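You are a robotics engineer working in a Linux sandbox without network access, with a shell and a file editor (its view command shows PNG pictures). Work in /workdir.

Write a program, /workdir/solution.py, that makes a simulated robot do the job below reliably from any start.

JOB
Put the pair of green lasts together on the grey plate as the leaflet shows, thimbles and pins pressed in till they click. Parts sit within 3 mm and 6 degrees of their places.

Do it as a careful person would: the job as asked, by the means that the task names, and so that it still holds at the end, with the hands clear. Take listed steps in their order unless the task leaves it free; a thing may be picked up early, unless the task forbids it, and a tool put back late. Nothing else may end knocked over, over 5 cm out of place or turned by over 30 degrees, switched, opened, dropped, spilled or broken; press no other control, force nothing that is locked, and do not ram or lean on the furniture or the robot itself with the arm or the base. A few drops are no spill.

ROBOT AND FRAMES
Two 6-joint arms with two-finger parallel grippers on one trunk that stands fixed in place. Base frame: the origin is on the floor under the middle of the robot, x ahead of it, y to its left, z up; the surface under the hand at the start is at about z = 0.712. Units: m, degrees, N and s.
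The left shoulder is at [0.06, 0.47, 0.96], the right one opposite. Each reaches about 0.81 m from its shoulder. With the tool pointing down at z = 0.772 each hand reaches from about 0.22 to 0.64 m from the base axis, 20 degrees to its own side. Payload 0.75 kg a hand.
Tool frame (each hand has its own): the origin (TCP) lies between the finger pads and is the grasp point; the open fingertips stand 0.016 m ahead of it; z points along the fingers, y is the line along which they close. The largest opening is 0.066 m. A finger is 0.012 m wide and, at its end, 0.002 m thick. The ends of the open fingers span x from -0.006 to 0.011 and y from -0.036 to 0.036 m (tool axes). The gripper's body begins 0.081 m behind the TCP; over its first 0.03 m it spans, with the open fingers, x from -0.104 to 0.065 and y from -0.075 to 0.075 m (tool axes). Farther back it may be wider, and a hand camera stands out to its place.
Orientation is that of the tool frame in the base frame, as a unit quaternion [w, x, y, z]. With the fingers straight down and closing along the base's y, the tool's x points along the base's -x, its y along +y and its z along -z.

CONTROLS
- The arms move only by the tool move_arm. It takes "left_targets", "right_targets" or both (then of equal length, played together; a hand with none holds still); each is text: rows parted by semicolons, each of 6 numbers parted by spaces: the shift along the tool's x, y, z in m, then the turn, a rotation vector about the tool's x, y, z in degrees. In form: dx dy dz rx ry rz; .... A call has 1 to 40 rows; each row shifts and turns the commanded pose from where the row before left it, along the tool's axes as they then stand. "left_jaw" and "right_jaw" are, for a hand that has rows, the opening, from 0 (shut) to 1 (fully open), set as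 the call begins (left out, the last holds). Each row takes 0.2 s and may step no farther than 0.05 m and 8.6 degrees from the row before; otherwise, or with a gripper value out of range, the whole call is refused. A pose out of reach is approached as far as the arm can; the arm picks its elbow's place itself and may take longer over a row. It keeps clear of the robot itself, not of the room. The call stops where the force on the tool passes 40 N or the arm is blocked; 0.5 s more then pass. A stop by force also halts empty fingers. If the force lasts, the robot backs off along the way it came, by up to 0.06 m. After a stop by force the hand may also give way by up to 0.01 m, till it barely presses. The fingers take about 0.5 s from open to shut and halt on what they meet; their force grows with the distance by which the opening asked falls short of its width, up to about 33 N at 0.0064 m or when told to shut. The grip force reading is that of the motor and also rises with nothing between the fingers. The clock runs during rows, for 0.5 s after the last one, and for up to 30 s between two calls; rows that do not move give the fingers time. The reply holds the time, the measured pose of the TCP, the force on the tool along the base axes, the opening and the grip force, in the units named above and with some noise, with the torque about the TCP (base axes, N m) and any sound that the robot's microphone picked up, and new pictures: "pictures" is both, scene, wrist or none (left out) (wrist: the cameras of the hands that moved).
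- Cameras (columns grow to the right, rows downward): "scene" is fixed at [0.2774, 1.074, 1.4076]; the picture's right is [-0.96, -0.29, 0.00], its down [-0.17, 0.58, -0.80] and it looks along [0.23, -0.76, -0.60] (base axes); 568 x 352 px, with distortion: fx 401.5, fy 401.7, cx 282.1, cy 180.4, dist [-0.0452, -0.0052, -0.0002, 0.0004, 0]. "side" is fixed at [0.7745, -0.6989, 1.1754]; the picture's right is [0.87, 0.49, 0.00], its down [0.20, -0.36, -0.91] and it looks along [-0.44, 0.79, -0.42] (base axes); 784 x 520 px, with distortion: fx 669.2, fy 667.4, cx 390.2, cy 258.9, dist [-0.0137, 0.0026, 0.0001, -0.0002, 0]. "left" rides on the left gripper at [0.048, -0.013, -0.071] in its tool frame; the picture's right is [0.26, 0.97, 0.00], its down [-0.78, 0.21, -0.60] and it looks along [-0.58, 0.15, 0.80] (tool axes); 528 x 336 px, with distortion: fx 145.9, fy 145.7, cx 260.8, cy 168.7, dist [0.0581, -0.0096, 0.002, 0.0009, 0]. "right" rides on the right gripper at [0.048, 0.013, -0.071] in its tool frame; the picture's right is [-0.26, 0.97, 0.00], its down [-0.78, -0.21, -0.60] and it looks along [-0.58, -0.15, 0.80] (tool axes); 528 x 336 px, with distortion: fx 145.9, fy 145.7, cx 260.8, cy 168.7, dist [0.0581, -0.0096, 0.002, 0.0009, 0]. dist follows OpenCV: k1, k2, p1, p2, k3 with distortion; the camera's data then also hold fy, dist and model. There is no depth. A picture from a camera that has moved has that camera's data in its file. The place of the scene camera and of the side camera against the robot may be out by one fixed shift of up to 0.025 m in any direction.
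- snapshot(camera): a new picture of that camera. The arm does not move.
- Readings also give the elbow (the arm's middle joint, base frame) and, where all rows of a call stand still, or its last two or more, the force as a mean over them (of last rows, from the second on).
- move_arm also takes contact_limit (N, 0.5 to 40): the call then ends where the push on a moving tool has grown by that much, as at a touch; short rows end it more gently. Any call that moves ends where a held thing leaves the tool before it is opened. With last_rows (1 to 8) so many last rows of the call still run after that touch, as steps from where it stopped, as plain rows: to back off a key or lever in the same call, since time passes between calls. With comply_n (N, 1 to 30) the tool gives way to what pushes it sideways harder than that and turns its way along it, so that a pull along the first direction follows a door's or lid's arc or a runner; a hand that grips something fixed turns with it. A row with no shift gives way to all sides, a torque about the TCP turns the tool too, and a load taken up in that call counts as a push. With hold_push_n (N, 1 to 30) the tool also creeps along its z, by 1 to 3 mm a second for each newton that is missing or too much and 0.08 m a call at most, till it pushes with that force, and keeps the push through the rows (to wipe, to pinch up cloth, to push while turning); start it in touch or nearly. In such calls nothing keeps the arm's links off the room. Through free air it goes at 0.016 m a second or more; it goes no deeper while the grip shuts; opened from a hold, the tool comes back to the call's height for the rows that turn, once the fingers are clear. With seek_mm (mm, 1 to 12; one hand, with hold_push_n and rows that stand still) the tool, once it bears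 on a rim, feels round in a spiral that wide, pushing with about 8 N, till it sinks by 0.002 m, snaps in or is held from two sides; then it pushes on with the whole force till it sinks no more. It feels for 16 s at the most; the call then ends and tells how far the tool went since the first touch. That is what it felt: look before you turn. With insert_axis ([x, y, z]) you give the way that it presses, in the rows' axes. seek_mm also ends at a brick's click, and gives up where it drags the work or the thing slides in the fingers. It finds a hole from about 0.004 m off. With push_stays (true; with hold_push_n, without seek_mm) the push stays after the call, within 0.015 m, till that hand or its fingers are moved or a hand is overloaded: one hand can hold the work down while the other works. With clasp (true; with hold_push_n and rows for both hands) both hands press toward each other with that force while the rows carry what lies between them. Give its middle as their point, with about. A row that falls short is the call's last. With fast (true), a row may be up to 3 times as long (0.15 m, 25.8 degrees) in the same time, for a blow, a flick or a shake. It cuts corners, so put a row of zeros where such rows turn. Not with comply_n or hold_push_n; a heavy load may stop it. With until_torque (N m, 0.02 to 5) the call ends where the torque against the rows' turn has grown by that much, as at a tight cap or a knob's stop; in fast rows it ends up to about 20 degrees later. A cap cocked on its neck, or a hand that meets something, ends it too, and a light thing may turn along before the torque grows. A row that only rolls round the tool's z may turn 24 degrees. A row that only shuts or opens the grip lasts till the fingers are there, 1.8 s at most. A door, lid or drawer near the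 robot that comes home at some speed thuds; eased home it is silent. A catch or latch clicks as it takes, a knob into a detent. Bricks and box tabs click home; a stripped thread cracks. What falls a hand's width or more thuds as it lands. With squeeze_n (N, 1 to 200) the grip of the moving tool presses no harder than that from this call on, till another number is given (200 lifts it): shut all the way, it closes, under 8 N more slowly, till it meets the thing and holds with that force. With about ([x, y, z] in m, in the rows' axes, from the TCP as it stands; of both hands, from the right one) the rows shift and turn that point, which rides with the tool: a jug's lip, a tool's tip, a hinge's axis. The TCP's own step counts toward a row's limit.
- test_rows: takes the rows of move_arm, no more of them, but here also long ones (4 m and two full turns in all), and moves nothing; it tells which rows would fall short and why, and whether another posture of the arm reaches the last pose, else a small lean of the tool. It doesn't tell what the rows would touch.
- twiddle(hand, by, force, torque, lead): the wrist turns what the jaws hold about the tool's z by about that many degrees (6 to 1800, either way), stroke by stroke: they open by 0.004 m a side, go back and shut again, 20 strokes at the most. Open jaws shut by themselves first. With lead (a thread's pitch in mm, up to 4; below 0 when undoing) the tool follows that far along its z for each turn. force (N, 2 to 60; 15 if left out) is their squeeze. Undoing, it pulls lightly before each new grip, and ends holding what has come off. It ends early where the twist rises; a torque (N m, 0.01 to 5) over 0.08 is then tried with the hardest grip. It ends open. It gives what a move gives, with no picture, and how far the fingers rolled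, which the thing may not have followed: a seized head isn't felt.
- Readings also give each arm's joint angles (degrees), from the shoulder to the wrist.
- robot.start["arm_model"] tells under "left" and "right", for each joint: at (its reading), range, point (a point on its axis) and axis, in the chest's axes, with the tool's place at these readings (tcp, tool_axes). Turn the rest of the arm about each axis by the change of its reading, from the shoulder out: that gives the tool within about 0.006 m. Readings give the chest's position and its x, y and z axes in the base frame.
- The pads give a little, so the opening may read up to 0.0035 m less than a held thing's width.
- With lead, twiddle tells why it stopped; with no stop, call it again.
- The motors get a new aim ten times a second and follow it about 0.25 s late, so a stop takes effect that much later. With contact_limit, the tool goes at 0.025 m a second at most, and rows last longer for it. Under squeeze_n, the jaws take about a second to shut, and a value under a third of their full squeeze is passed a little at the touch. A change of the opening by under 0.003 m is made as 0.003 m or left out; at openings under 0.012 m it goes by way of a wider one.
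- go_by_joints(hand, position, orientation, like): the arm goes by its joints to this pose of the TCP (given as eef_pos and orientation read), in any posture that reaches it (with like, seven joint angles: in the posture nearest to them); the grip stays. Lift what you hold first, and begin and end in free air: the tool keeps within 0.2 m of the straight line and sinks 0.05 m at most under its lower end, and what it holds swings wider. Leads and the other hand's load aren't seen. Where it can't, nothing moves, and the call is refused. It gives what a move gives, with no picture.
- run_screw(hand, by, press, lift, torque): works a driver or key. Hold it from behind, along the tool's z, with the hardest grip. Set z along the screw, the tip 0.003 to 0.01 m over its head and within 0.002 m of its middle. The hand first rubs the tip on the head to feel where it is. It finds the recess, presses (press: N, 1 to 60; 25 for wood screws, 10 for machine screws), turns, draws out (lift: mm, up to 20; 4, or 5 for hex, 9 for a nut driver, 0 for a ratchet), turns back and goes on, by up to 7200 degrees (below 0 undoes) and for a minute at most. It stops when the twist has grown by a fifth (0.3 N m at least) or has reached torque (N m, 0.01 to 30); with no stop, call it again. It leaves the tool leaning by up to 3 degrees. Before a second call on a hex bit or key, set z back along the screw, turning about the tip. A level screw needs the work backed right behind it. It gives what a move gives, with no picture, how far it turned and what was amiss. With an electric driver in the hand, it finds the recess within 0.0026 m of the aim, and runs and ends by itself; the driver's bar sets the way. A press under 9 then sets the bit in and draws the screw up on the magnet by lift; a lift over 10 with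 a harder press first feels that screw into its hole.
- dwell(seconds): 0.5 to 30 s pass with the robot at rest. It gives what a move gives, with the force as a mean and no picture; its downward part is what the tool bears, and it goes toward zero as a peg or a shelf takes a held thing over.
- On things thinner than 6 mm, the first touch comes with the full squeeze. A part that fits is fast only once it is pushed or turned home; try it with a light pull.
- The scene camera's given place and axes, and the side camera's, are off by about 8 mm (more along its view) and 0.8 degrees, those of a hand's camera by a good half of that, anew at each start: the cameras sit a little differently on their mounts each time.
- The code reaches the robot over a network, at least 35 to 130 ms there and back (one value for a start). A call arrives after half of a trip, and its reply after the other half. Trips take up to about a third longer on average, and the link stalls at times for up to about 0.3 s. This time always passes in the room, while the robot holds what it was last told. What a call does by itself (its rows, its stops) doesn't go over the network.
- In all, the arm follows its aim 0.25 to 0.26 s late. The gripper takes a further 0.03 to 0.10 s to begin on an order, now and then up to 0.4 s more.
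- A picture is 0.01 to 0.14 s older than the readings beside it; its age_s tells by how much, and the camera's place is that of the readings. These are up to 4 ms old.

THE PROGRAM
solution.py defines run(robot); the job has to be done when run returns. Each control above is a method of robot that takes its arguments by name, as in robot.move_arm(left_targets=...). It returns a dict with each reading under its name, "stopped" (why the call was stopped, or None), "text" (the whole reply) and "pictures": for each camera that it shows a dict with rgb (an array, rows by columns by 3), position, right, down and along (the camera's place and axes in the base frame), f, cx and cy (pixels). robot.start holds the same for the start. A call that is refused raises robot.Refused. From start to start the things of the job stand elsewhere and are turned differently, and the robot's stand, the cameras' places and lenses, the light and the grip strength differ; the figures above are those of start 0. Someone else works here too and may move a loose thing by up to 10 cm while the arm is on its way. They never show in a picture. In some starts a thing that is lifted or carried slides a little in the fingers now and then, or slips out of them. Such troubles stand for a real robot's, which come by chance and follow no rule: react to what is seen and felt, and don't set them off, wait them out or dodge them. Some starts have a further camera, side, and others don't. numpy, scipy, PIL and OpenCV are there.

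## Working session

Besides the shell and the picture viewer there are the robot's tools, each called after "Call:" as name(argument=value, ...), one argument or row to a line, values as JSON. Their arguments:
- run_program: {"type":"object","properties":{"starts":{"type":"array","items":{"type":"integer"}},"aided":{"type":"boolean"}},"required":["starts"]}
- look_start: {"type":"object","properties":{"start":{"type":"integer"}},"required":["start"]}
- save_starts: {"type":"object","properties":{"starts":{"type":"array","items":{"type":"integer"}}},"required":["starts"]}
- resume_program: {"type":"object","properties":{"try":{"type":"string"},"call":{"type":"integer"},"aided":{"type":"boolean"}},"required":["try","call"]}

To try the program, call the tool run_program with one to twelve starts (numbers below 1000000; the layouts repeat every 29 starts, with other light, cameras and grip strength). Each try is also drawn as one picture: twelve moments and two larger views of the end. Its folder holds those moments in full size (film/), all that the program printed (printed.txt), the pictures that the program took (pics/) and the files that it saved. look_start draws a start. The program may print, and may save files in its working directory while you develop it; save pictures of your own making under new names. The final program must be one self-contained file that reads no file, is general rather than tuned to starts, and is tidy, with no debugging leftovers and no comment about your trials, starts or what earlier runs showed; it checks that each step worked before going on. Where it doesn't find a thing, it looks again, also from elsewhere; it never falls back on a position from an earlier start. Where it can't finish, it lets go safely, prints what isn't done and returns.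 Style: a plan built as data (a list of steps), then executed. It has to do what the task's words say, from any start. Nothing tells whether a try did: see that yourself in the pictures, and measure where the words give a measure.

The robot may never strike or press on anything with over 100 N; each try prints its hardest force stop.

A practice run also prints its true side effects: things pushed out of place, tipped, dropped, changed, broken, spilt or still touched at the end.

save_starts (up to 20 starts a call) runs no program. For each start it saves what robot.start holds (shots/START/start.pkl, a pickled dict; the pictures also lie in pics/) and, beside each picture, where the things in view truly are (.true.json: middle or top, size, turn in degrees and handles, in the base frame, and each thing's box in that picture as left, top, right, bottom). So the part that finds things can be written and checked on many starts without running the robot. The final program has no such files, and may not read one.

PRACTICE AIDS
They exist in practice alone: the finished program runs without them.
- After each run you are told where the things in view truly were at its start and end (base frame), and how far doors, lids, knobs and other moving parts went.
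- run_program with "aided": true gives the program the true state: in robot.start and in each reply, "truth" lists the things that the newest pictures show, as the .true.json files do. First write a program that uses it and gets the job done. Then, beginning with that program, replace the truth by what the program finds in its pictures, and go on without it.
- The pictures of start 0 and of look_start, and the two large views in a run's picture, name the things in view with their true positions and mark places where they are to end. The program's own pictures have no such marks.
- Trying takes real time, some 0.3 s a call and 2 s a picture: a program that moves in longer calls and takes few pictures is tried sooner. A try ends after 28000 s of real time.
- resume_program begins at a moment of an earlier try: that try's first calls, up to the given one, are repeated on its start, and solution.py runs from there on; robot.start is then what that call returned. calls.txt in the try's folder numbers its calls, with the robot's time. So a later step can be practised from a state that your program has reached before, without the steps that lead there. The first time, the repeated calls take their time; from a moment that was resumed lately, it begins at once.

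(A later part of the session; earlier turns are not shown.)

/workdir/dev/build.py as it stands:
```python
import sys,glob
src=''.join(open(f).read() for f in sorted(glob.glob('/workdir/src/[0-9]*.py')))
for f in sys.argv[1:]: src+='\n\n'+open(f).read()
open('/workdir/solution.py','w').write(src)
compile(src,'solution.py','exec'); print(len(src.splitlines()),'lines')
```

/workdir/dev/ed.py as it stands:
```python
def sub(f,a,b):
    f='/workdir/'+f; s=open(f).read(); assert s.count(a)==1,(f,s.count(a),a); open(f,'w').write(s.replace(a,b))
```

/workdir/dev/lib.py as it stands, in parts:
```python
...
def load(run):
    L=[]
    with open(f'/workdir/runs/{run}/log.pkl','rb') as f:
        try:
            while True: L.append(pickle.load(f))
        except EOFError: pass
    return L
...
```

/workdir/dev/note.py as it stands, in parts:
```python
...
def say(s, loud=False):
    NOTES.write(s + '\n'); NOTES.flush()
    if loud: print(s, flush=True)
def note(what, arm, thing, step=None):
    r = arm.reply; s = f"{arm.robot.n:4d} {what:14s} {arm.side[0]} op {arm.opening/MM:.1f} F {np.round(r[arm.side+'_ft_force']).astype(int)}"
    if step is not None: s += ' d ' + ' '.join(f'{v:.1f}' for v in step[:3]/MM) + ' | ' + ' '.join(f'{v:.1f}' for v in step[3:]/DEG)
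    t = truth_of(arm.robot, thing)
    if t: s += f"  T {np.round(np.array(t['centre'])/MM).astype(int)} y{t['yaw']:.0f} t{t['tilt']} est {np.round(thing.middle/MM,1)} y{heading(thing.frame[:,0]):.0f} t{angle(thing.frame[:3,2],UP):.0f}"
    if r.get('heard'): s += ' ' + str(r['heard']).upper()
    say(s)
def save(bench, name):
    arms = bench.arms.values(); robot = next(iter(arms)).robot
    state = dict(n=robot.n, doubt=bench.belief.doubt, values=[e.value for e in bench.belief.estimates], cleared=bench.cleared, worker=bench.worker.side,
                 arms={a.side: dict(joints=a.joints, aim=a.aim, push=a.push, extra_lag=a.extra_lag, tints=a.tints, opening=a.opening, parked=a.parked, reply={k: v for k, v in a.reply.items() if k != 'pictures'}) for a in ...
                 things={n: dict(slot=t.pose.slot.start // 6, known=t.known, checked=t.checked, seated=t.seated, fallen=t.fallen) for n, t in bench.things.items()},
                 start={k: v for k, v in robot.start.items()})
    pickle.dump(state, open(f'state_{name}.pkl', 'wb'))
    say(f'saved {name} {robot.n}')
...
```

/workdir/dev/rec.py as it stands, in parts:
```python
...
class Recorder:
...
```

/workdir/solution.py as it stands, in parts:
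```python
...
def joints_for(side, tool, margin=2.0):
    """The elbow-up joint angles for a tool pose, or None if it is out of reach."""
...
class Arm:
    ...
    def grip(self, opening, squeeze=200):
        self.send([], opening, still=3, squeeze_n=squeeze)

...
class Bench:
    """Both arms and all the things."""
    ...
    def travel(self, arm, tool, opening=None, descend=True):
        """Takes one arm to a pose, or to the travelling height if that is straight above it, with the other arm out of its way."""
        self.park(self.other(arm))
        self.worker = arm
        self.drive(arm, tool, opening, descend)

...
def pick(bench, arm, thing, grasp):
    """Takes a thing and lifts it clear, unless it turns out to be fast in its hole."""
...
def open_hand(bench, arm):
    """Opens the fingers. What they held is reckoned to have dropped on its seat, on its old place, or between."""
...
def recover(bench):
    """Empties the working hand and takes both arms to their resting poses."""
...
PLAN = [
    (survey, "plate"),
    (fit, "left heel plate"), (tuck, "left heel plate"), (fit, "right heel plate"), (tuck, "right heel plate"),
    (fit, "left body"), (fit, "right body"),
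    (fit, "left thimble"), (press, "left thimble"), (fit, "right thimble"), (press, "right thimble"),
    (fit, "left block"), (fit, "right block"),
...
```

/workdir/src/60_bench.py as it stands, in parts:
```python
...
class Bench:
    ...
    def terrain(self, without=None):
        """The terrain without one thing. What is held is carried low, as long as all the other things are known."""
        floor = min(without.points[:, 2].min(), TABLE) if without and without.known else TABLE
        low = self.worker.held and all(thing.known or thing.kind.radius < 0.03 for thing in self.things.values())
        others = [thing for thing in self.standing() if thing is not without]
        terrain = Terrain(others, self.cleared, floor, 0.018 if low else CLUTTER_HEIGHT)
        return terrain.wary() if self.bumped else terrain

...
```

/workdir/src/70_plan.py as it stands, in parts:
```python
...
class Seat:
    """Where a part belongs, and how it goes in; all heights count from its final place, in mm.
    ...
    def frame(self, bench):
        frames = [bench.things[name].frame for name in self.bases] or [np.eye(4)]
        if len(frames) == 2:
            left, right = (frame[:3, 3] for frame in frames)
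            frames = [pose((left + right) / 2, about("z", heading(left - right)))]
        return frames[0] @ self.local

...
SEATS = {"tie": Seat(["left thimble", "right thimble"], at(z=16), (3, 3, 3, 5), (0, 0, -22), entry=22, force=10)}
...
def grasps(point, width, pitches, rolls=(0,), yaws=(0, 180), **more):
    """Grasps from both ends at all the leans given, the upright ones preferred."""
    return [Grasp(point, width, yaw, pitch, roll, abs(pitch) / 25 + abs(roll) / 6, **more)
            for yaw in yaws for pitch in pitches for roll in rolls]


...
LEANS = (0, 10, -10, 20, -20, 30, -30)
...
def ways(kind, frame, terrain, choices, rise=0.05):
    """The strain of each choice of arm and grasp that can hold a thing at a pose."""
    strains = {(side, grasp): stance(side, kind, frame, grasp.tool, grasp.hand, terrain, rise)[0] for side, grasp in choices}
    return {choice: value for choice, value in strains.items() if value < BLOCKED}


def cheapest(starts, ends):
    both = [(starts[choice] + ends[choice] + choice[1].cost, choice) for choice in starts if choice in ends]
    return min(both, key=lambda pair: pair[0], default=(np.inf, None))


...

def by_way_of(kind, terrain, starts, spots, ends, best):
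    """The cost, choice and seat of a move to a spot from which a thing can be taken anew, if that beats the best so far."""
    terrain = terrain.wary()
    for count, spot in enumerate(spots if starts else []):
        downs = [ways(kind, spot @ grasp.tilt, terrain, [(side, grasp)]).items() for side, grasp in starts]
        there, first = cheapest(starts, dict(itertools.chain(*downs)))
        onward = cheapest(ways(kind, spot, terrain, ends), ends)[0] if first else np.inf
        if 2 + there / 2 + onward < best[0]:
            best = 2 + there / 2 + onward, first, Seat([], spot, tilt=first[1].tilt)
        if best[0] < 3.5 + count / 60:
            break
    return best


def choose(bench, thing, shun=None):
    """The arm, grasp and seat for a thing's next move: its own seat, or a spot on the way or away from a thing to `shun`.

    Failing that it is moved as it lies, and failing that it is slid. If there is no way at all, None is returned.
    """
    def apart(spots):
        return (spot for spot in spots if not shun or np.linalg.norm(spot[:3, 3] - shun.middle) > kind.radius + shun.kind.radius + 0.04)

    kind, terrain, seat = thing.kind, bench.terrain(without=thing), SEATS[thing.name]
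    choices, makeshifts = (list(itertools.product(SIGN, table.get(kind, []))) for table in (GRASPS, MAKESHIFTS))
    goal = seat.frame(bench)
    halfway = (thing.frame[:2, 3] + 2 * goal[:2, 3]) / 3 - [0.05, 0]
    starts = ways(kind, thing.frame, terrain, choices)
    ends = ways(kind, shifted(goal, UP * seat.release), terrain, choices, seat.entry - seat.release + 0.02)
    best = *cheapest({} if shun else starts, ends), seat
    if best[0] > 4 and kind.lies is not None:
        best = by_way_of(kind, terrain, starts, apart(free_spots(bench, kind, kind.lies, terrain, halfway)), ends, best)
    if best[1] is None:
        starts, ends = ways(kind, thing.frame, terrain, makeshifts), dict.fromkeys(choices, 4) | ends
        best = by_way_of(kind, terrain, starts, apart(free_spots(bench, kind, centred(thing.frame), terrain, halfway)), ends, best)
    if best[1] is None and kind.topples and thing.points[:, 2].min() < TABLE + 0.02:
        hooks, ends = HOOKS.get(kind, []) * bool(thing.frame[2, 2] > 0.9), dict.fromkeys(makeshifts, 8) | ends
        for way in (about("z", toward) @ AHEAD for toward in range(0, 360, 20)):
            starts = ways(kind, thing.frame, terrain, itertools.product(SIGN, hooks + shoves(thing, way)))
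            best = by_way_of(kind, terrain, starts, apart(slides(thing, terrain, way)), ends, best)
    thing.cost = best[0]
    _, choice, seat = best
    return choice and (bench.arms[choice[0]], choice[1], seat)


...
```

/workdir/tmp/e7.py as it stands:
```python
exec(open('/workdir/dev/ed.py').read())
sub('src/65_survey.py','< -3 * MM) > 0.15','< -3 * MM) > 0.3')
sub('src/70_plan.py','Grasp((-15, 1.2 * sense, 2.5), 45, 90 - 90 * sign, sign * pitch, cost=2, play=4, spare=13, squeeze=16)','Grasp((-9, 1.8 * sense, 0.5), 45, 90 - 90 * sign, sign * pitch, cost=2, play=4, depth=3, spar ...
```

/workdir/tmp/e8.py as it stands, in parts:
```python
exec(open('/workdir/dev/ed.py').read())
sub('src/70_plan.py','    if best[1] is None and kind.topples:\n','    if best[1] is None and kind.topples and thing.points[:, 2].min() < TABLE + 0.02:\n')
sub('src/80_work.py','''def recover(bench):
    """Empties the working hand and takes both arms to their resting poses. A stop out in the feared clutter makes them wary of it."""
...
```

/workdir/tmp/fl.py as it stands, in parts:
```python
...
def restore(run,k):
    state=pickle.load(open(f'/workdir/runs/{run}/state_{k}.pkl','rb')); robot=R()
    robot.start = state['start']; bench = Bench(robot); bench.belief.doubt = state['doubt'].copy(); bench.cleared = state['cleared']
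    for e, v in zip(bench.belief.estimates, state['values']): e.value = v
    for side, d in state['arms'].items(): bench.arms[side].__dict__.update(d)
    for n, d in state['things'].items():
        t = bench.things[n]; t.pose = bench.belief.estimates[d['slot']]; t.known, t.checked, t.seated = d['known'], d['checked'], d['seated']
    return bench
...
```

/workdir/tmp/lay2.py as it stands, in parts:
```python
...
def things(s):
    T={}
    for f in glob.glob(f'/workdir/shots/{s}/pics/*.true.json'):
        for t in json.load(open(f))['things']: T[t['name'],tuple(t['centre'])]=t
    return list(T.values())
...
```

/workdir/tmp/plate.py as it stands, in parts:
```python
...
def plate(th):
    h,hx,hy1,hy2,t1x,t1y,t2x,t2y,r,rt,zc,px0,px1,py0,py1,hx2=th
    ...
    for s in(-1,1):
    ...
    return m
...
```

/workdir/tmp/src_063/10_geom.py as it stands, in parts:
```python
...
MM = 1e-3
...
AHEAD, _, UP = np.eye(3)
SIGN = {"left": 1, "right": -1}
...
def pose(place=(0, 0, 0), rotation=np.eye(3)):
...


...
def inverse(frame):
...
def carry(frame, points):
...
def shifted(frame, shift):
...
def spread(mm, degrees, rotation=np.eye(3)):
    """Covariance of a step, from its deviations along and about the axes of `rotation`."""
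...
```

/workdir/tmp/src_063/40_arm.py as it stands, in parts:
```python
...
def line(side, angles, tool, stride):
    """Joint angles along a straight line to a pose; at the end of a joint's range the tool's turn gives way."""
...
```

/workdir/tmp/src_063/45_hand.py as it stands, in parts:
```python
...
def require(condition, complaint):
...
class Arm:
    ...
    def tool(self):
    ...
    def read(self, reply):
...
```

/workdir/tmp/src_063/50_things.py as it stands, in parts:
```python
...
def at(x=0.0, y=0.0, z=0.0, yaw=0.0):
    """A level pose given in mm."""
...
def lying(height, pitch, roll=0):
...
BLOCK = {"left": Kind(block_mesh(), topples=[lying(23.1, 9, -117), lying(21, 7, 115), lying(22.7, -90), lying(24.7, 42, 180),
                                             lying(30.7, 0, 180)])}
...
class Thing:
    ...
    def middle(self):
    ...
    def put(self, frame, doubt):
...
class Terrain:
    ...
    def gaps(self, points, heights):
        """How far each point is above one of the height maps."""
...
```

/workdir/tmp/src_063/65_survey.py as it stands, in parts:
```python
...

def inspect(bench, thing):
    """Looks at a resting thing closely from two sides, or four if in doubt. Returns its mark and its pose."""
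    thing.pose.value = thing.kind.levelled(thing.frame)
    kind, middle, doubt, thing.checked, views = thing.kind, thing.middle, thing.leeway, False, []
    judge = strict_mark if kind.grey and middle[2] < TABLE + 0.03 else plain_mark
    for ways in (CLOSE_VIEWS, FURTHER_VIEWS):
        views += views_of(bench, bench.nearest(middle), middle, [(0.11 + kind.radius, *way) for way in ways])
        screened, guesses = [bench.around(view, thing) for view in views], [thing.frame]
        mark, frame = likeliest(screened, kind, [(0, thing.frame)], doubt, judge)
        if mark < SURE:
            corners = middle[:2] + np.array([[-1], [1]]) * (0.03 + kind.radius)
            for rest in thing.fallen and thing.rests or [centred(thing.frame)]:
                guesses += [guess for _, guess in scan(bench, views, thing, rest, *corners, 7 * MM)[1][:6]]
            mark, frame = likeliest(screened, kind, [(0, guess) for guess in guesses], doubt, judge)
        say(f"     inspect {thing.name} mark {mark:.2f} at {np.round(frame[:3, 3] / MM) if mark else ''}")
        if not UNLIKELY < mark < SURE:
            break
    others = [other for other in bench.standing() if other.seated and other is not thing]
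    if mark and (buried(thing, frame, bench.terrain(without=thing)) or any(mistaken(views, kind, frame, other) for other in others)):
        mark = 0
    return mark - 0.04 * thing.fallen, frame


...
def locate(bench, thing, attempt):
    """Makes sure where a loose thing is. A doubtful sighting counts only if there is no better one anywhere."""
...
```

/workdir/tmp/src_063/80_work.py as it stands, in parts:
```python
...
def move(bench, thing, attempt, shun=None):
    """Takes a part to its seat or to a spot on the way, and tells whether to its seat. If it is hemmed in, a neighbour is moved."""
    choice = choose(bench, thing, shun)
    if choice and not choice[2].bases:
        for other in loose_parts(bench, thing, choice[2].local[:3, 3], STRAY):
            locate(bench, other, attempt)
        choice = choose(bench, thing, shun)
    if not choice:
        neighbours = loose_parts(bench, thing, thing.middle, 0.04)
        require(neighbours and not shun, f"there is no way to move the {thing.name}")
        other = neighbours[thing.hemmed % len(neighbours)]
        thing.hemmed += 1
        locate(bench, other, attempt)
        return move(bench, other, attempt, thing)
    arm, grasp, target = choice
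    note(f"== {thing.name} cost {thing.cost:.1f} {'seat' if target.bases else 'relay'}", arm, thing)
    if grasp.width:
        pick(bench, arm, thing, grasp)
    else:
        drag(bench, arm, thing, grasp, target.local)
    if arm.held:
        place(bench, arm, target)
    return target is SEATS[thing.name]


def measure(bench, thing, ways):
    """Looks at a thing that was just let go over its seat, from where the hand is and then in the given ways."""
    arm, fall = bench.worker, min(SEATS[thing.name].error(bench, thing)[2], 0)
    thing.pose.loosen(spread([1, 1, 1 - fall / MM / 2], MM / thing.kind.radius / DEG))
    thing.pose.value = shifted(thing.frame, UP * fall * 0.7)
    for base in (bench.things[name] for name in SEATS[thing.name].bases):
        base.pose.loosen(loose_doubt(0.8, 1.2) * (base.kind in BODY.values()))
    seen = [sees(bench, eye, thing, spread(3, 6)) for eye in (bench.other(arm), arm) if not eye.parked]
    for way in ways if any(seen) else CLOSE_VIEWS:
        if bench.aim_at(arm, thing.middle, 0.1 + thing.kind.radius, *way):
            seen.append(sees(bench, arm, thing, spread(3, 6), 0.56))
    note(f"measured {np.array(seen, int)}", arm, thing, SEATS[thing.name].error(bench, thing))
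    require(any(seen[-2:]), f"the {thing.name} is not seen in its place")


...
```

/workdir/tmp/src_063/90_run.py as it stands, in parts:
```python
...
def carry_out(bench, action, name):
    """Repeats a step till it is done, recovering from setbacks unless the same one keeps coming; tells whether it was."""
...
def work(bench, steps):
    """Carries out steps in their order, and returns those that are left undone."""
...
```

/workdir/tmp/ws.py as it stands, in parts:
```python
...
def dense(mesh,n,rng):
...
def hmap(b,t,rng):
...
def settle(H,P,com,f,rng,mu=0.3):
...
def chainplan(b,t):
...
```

```bash
cd /workdir && cat dev/rec.py dev/note.py dev/m1.py | cut -c1-220
```

```text
import pickle, time, os, traceback, sys
np.set_printoptions(precision=2, suppress=True, linewidth=200)
class Recorder:
    def __init__(s, robot):
        s.robot, s.start, s.Refused, s.log = robot, robot.start, robot.Refused, []
        s.f = open('log.pkl', 'wb'); pickle.dump(('start', {}, robot.start), s.f); s.n = 0; s.truth = robot.start.get('truth')
    def __getattr__(s, name):
        if name.startswith('__'): raise AttributeError(name)
        def call(**kw):
            r = getattr(s.robot, name)(**kw); s.n += 1; r['n'] = s.n
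            pickle.dump((name, kw, r), s.f); s.f.flush(); s.truth = r.get('truth') or s.truth
            if r.get('heard') or r.get('stopped'): say(f"{s.n:4d} ** heard {r.get('heard')} stopped {r.get('stopped')}")
            return r
        return call
TRUE = {'heel plate': 'heel plate', 'body': 'last body', 'thimble': 'steel thimble', 'block': 'instep block', 'pin': 'brass pin', 'tie': 'pair tie', 'plate': 'pairing plate', 'rack': 'pin rack', 'rest': 'tie rest'}
def truth_of(robot, thing):
    key = next(v for k, v in TRUE.items() if thing.name.endswith(k))
    T = [t for t in (robot.truth or []) if t['name'].endswith(key) and 'centre' in t]
    return min(T, key=lambda t: np.linalg.norm(t['centre'] - thing.middle)) if T else None
NOTES = open('notes.txt', 'w')
def say(s, loud=False):
    NOTES.write(s + '\n'); NOTES.flush()
    if loud: print(s, flush=True)
def note(what, arm, thing, step=None):
    r = arm.reply; s = f"{arm.robot.n:4d} {what:14s} {arm.side[0]} op {arm.opening/MM:.1f} F {np.round(r[arm.side+'_ft_force']).astype(int)}"
    if step is not None: s += ' d ' + ' '.join(f'{v:.1f}' for v in step[:3]/MM) + ' | ' + ' '.join(f'{v:.1f}' for v in step[3:]/DEG)
    t = truth_of(arm.robot, thing)
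    if t: s += f"  T {np.round(np.array(t['centre'])/MM).astype(int)} y{t['yaw']:.0f} t{t['tilt']} est {np.round(thing.middle/MM,1)} y{heading(thing.frame[:,0]):.0f} t{angle(thing.frame[:3,2],UP):.0f}"
    if r.get('heard'): s += ' ' + str(r['heard']).upper()
    say(s)
def save(bench, name):
    arms = bench.arms.values(); robot = next(iter(arms)).robot
    state = dict(n=robot.n, doubt=bench.belief.doubt, values=[e.value for e in bench.belief.estimates], cleared=bench.cleared, worker=bench.worker.side,
                 arms={a.side: dict(joints=a.joints, aim=a.aim, push=a.push, extra_lag=a.extra_lag, tints=a.tints, opening=a.opening, parked=a.parked, reply={k: v for k, v in a.reply.items() if k != 'pictures'}) for a in
                 things={n: dict(slot=t.pose.slot.start // 6, known=t.known, checked=t.checked, seated=t.seated, fallen=t.fallen) for n, t in bench.things.items()},
                 start={k: v for k, v in robot.start.items()})
    pickle.dump(state, open(f'state_{name}.pkl', 'wb'))
    say(f'saved {name} {robot.n}')
def restore(robot, state):
    robot.start = state['start']; bench = Bench(robot); bench.belief.doubt = state['doubt'].copy(); bench.cleared = state['cleared']
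    for e, v in zip(bench.belief.estimates, state['values']): e.value = v
    bench.worker = bench.arms[state.get('worker') or state.get('active') or 'left']
    for a in bench.arms.values(): a.parked = a is not bench.worker
    for side, d in state['arms'].items(): bench.arms[side].__dict__.update(d)
    for n, d in state['things'].items():
        t = bench.things[n]; t.pose = bench.belief.estimates[d['slot']]; t.known, t.checked, t.seated = d['known'], d['checked'], d['seated']; t.fallen = d.get('fallen', False)
    robot.n = state['n']
    return bench
FITS = open('fits.pkl', 'wb'); _best_fit, _sight, NOW = best_fit, Bench.sight, []
def best_fit(view, mesh, guess, doubt, hints=()):
    fit = _best_fit(view, mesh, guess, doubt, hints)
    if NOW:
        b, arm, thing = NOW[-1]; tint = np.mean(arm.tints or [np.ones(3)], 0)
        pickle.dump(dict(n=arm.robot.n, side=arm.side, name=thing.name, held=bool(thing.holder), guess=guess, doubt=doubt, camera=view.camera, tool=arm.tool, opening=arm.opening, balance=tint.mean() / tint,
                         other=None if b.other(arm).parked else (b.other(arm).tool, b.other(arm).opening), frames={k: t.frame for k, t in b.things.items() if t.known}, frame=fit.frame, after=fit.doubt, worth=fit.worth, s
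    return fit
def sight(self, view, arm, thing, *a, **k):
    NOW.append((self, arm, thing))
    try: return _sight(self, view, arm, thing, *a, **k)
    finally: NOW.pop()
Bench.sight = sight
def run(robot):
    robot = Recorder(robot)
    try:
        if 'STATES' in globals():
            state = STATES[min(STATES, key=lambda t: abs(t - robot.start['time']))]
            b = restore(robot, state); steps = PLAN[state['step']:][:state['limit']]
        else: b = Bench(robot); steps = PLAN[:]
        undone = work(b, steps); recover(b); print("Not done:", [n for _, n in undone][:1])
    except Exception:
        say(traceback.format_exc(), True)
```

```bash
cd /workdir && sed -n 77,101p src/65_survey.py | grep -v '^\s*\(note\|say\|save\)('; cat > tmp/e1.py <<'EOF'
exec(open('/workdir/dev/ed.py').read())
sub('src/65_survey.py', '''def inspect(bench, thing):''', '''def near_plate(bench, thing, sideways):
    """Whether the middle of a thing is along the plate, and within some distance of its middle line."""
    return bool((np.abs(carry(inverse(bench.plate.frame), thing.middle)[:2]) < [0.1, sideways]).all())


def wedgings(bench, thing):
    """The poses in which a fallen block may be caught between the lasts."""
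    if not (thing.fallen and thing.kind in BLOCK.values() and near_plate(bench, thing, 0.1)):
        return []
    return [bench.plate.frame @ at(x, y * sense, 0, -9 * sense) @ lying(z, pitch, roll * sense)
            for x in range(-34, 40, 12) for sense in (1, -1) for y, z, pitch, roll in ((13, 33, 2, 103), (12, 31, 14, 48))]


def inspect(bench, thing):''')
sub('src/65_survey.py', "for view in views], [thing.frame]\n", "for view in views], [thing.frame] + wedgings(bench, thing)\n")
sub('src/80_work.py', '''    if not choice:
        neighbours =''', '''    if not choice and not shun and thing.kind in BLOCK.values() and near_plate(bench, thing, 0.025):
        return dislodge(bench, thing)
    if not choice:
        neighbours =''')
sub('src/80_work.py', '''def measure(bench, thing, ways):''', '''def remove(bench, thing, attempt):
    """Moves a body or a block off the plate and away from its fellow. Tells whether it is off."""
    locate(bench, thing, attempt)
    fellow = bench.things[thing.side + (" body" if thing.kind in BLOCK.values() else " block")]
    return not near_plate(bench, thing, 0.1) or move(bench, thing, attempt, fellow)


def dislodge(bench, block):
    """Frees a block that is caught between the lasts: its body is set aside till the block is off the plate."""
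    body, thimble = block.side + " body", bench.things[block.side + " thimble"]
    thimble.known = False
    work(bench, [(remove, body), (remove, block.name)])
    require(carry_out(bench, fit, body), f"the {body} is not back in its place")
    thimble.put(SEATS[thimble.name].frame(bench), spread(1, 1))
    return False


def measure(bench, thing, ways):''')
EOF
python3 tmp/e1.py; cat > tmp/t.py <<'EOF'
import sys
src=open('/workdir/tmp/ws.py').read().split("rng=np.random.default_rng(int")[0]; exec(src)
rng=np.random.default_rng(1)
C=pickle.load(open(f'tmp/cases_bloc{sys.argv[1]}.pkl','rb'))
for i,(run,k,name,f,plan) in enumerate(C):
    if 'FAIL' not in plan: continue
    b=restore(run,k); t=b.things[name]; t.pose.value=f; t.fallen=True; body=b.things[t.side+' body']; t0=time.time()
    d=min((np.linalg.norm(carry(g,t.kind.mesh.points)-t.points,axis=1).mean() for g in wedgings(b,t)),default=9)
    b.things[t.side+' thimble'].known=False; r=[]
    for u,fellow in ((body,t),(t,body)):
        for _ in range(4):
            if not near_plate(b,u,0.1): break
            c=choose(b,u,fellow)
            if not c: r.append('FAIL '+u.name); break
            r.append(f"{u.name[-5:]} w{c[1].width/MM:.0f}{'SHOVE' if c[1].opening==0 else ''}"); u.pose.value=c[2].local@inverse(c[2].tilt); u.seated=False
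        if u is body:
            if not c: break
            P=dense(t.kind.mesh,700,rng); t.pose.value=settle(hmap(b,t,rng),P,P[:700].mean(0),f,rng); r.append(str(np.round(t.frame[:3,2],1)))
    print(i,run[-3:],f'{d/MM:.1f}',r,f'{time.time()-t0:.0f}s',flush=True)
EOF
(timeout 500 python3 tmp/t.py 0 > tmp/wa0.txt 2>&1 &) ; timeout 500 python3 tmp/t.py 1 > tmp/wa1.txt 2>&1; while pgrep -f "tmp/t.py" >/dev/null; do sleep 2; done; cat tmp/wa0.txt tmp/wa1.txt | tr -s ' '
```

```text
def appraise(views, kind, guess, doubt=loose_doubt(3, 10), judge=plain_mark):
    """How well a thing at about a guessed pose fits the nearest views, and its better pose."""
    middle, marks, jitter, later = carry(guess, kind.middle), [], spread(0.8, 0.3), doubt / 5
    views = [view for view in views if view.shows(carry(guess, kind.mesh.points)).mean() > 0.7]
    for view in sorted(views, key=lambda view: np.linalg.norm(view.camera[:3, 3] - middle))[:5 if kind.grey else 3]:
        fit = best_fit(view, kind.mesh, guess, doubt + jitter)
        if fit.count:
            marks.append(judge(view, kind, fit) - 0.003 * fit.surprise)
        if fit.worth > FAIR:
            guess = nudged(guess, doubt @ np.linalg.solve(doubt + jitter, step_to(guess, fit.frame)))
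            doubt = later
    return (sum(marks) + 0.12) / (len(marks) + 0.3), guess


def likeliest(views, kind, guesses, doubt=loose_doubt(3, 10), judge=plain_mark):
    """The best mark and pose of a thing near any of some scored guesses, whichever way round."""
    found = [(mark + 0.7 * score, frame) for score, guess in guesses
             for mark, frame in (appraise(views, kind, lookalike, doubt, judge) for lookalike in kind.lookalikes(guess))]
    return max(found + [(0, None)], key=lambda pair: pair[0])


def buried(thing, frame, terrain):
    """Whether a fallen green thing, which is easily taken for a part of another, would lie inside something at a pose."""
    return thing.fallen and thing.kind in GREEN and np.mean(terrain.gaps(carry(frame, thing.kind.core), terrain.near) < -3 * MM) > 0.3

1 200 6.6 [' body w42', '[-0.1 0.9 -0.4]', 'FAIL right block'] 3s
4 202 4.0 [' body w42', '[-0.5 0.8 -0.4]', 'FAIL right block'] 2s
7 204 6.3 [' body w52', '[-0.2 0.8 -0.5]', 'FAIL right block'] 3s
14 208 5.0 [' body w42', '[-0.2 0.9 -0.4]', 'FAIL right block'] 3s
15 210 3.2 [' body w42', '[-0.3 0.8 -0.5]', 'FAIL right block'] 2s
17 210 4.9 [' body w42', '[-0.1 0.9 -0.4]', 'FAIL right block'] 2s
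19 212 6.7 [' body w42', '[-0. 0. 1.]', 'block w0', 'block w45'] 4s
20 212 3.0 [' body w42', '[ 0.1 -0.9 -0.4]', 'FAIL left block'] 2s
21 214 3.8 [' body w52', '[-0. -0. 1.]', 'FAIL left block'] 3s
25 216 27.2 [' body w52', '[-0. -0. 1.]', 'FAIL right block'] 1s
26 216 5.2 [' body w52', '[-0. -0. 1.]', 'block w0', 'block w45'] 3s
30 220 4.4 [' body w42', '[-0. -0. 1.]', 'block w45'] 2s
32 220 6.6 [' body w42', '[-0.3 -0.8 -0.5]', 'FAIL left block'] 2s
34 222 5.6 [' body w42', '[-0.5 0.7 -0.5]', 'FAIL right block'] 1s
5 203 52.4 ['FAIL right body'] 0s
9 207 4.7 [' body w52', '[-0. -0. 1.]', 'block w0', 'block w45'] 5s
18 213 4.0 [' body w52', '[-0. -0. 1.]', 'block w0', 'block w45'] 4s
21 215 4.4 [' body w42', '[-0.3 0.8 -0.4]', 'FAIL right block'] 3s
29 221 3.3 [' body w42', '[-0.1 -0.9 -0.4]', 'FAIL left block'] 2s
32 223 4.3 [' body w52', '[ 0. -0. 1.]', 'block w45'] 3s
```

```bash
cd /workdir && cp tmp/src_063/80_work.py src/80_work.py && cat > tmp/e1.py <<'EOF'
exec(open('/workdir/dev/ed.py').read())
sub('src/70_plan.py', '''def by_way_of(kind, terrain, starts, spots, ends, best):''', '''def raking(bench, thing, terrain):
    """The cost, choice and seat of pushing a block that is caught between the lasts out past their heels."""
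    plate = bench.plate.frame
    start = carry(inverse(plate), thing.points)[:, 0].max() / MM + 8
    spot = shifted(thing.frame, -plate[:3, 0] * (start + 95) * MM)
    touches = grasps((start, 0, 32), 0, LEANS + (40, -40), spare=0)
    for touch in touches:
        touch.tool = inverse(thing.frame) @ plate @ touch.tool
    starts = ways(thing.kind, thing.frame, terrain, itertools.product(SIGN, touches))
    return *cheapest(starts, ways(thing.kind, spot, terrain, starts)), Seat([], spot)


def by_way_of(kind, terrain, starts, spots, ends, best):''')
sub('src/70_plan.py', '''    if best[1] is None and kind.topples and thing.points''', '''    if best[1] is None and kind in BLOCK.values() and near_plate(bench, thing, 0.02):
        best = raking(bench, thing, terrain)
    if best[1] is None and kind.topples and thing.points''')
EOF
python3 tmp/e1.py; cat > tmp/t.py <<'EOF'
import sys
src=open('/workdir/tmp/ws.py').read().split("rng=np.random.default_rng(int")[0]; exec(src)
rng=np.random.default_rng(1)
C=pickle.load(open(f'tmp/cases_bloc{sys.argv[1]}.pkl','rb'))
for i,(run,k,name,f,plan) in enumerate(C):
    if 'FAIL' not in plan: continue
    b=restore(run,k); t=b.things[name]; t.pose.value=f; t.fallen=True; t0=time.time()
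    c=choose(b,t)
    if not c: print(i,run[-3:],'FAIL'); continue
    cost=t.cost; tool=t.frame@c[1].tool; ter=b.terrain(without=t)
    gap=min(ter.gaps(carry(shifted(tool,(c[2].local-f)[:3,3]*s),c[1].hand),ter.close).min() for s in np.linspace(0,1,30))
    P=dense(t.kind.mesh,700,rng); t.pose.value=settle(hmap(b,t,rng),P,P[:700].mean(0),shifted(c[2].local,AHEAD*0.028),rng)
    print(i,run[-3:],round(b.plate.middle[0],2),c[0].side,f'{cost:.1f} gap {gap/MM:.0f}',np.round(tool[:3,2],1),np.round(carry(inverse(b.plate.frame),t.middle)/MM),np.round(t.frame[:3,2],1),chainplan(b,t),f'{time.time()-t0:.0f}s',flush=True)
EOF
(timeout 500 python3 tmp/t.py 0 > tmp/wa0.txt 2>&1 &) ; timeout 500 python3 tmp/t.py 1 > tmp/wa1.txt 2>&1; while pgrep -f "tmp/t.py" >/dev/null; do sleep 2; done; cat tmp/wa0.txt tmp/wa1.txt | tr -s ' '
```

```text
1 200 0.51 right 2.9 gap 2 [ 0.3 0. -0.9] [-112. 7. 14.] [ 0.1 0.9 -0.5] ['w31', 'w45'] 1s
4 202 FAIL
7 204 0.35 left 0.8 gap 7 [-0. 0. -1.] [-122. 2. 14.] [-0.7 0.5 -0.5] ['FAIL'] 1s
14 208 0.41 right 0.4 gap 10 [-0. 0. -1.] [-117. 3. 15.] [-0. 0.9 -0.4] ['w31', 'w45'] 1s
15 210 0.45 left 2.4 gap 2 [ 0.3 0. -0.9] [-106. -1. 15.] [ 0.3 0.9 -0.4] ['w31', 'w45'] 1s
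17 210 0.45 left 2.7 gap 5 [ 0.2 0. -1. ] [-112. 3. 14.] [ 0.1 0.9 -0.5] ['w31', 'w45'] 1s
19 212 0.46 left 2.2 gap 0 [ 0.3 0. -0.9] [-116. -3. 16.] [-0. 0. 1.] ['w45'] 1s
20 212 0.46 left 2.7 gap 0 [ 0.3 0. -0.9] [-107. -2. 16.] [ 0.3 -0.9 -0.4] ['w31', 'w45'] 5s
21 214 0.36 left 0.9 gap 9 [ 0. 0. -1.] [-111. -6. 21.] [-0.2 0.1 1. ] ['w0', 'w45', 'w45'] 5s
25 216 0.46 right 5.5 gap -7 [ 0.5 -0. -0.9] [-122. -10. 16.] [0. 0. 1.] ['w0', 'w45'] 3s
26 216 0.46 right 2.5 gap 1 [ 0.3 -0. -0.9] [-108. 8. 22.] [-0.2 -0.1 1. ] ['w45'] 1s
30 220 0.46 left 1.5 gap 5 [ 0.2 0. -1. ] [-124. 7. 16.] [0. 0. 1.] ['w45'] 1s
32 220 0.46 left 1.2 gap 6 [ 0.2 0. -1. ] [-118. 1. 15.] [ 0.2 -0.9 -0.5] ['w31', 'w45'] 1s
34 222 0.3 left 2.4 gap -0 [-0.3 0. -0.9] [-99. 2. 14.] [ 0.6 0.6 -0.5] ['w0SHOVE', 'FAIL'] 1s
5 203 FAIL
9 207 0.35 left 1.0 gap 11 [ 0. 0. -1.] [-115. -3. 14.] [ 0.1 -0.9 -0.5] ['w35', 'w31', 'w45'] 5s
18 213 0.4 right 1.3 gap 1 [ 0.3 0. -0.9] [-118. 6. 16.] [-0. 0. 1.] ['w45'] 1s
21 215 0.4 left 0.5 gap 7 [ 0. 0. -1.] [-112. 2. 14.] [ 0.1 0.9 -0.5] ['w31', 'w45'] 1s
29 221 0.45 right 1.0 gap 5 [ 0.2 -0. -1. ] [-113. 0. 10.] [ 0.1 -0.7 -0.7] ['w45', 'w45', 'w45'] 5s
32 223 FAIL
```

```bash
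cd /workdir && cat > dev/m6.py <<'EOF'
def drop(bench, thing, attempt):
    locate(bench, thing, attempt); c = choose(bench, thing)
    if not c or not c[2].bases:
        move(bench, thing, attempt); return False
    arm, grasp, seat = c; pick(bench, arm, thing, grasp); s = SIGN[thing.side]
    for k in range(50):
        off = at(RNG.uniform(7, 11), RNG.normal() * 3, 11, RNG.choice([-1, 1]) * RNG.uniform(18, 28)) if MODE == 'askew' else at(RNG.uniform(4, 20), -s * RNG.uniform(24, 36), RNG.uniform(20, 40), RNG.normal() * 6)
        tool = seat.frame(bench) @ off @ inverse(thing.pose.value)
        if joints_for(arm.side, tool, 3) is not None: break
    bench.travel(arm, tool); arm.grip(0.058); note("DROPPED", arm, thing); open_hand(bench, arm); recover(bench); thing.measured = False
    return True
_locate = locate
def locate(bench, thing, attempt):
    _locate(bench, thing, attempt); note("located", bench.worker, thing)
def run(robot):
    global RNG, MODE
    robot = Recorder(robot); RNG = np.random.default_rng(int(abs(robot.start['left_eef_pos'][0]) * 1e4))
    try:
        b = Bench(robot)
        if work(b, PLAN[:1] + PLAN[5:7]): return
        name = RNG.choice(['left', 'right']) + ' block'
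        for k, MODE in enumerate(['askew', 'channel', 'channel', 'askew']):
            if robot.n > 620: break
            n0 = robot.n; say(f'######## {name} {MODE}')
            ok = carry_out(b, drop, name); save(b, f'd{k}'); ok = ok and carry_out(b, fit, name)
            say(f'RESULT {name} {MODE} {ok} {robot.n - n0} calls', True)
            if not ok: break
        recover(b)
    except Exception:
        say(traceback.format_exc(), True)
ATTEMPTS, PATIENCE = 8, 2
EOF
python3 dev/build.py dev/rec.py dev/note.py dev/m6.py && python3 -c "import ast;ast.parse(open('solution.py').read())"; df -h /workdir | tail -1
```

```text
2480 lines
/dev/vda        252G   21G   61G  26% /
```

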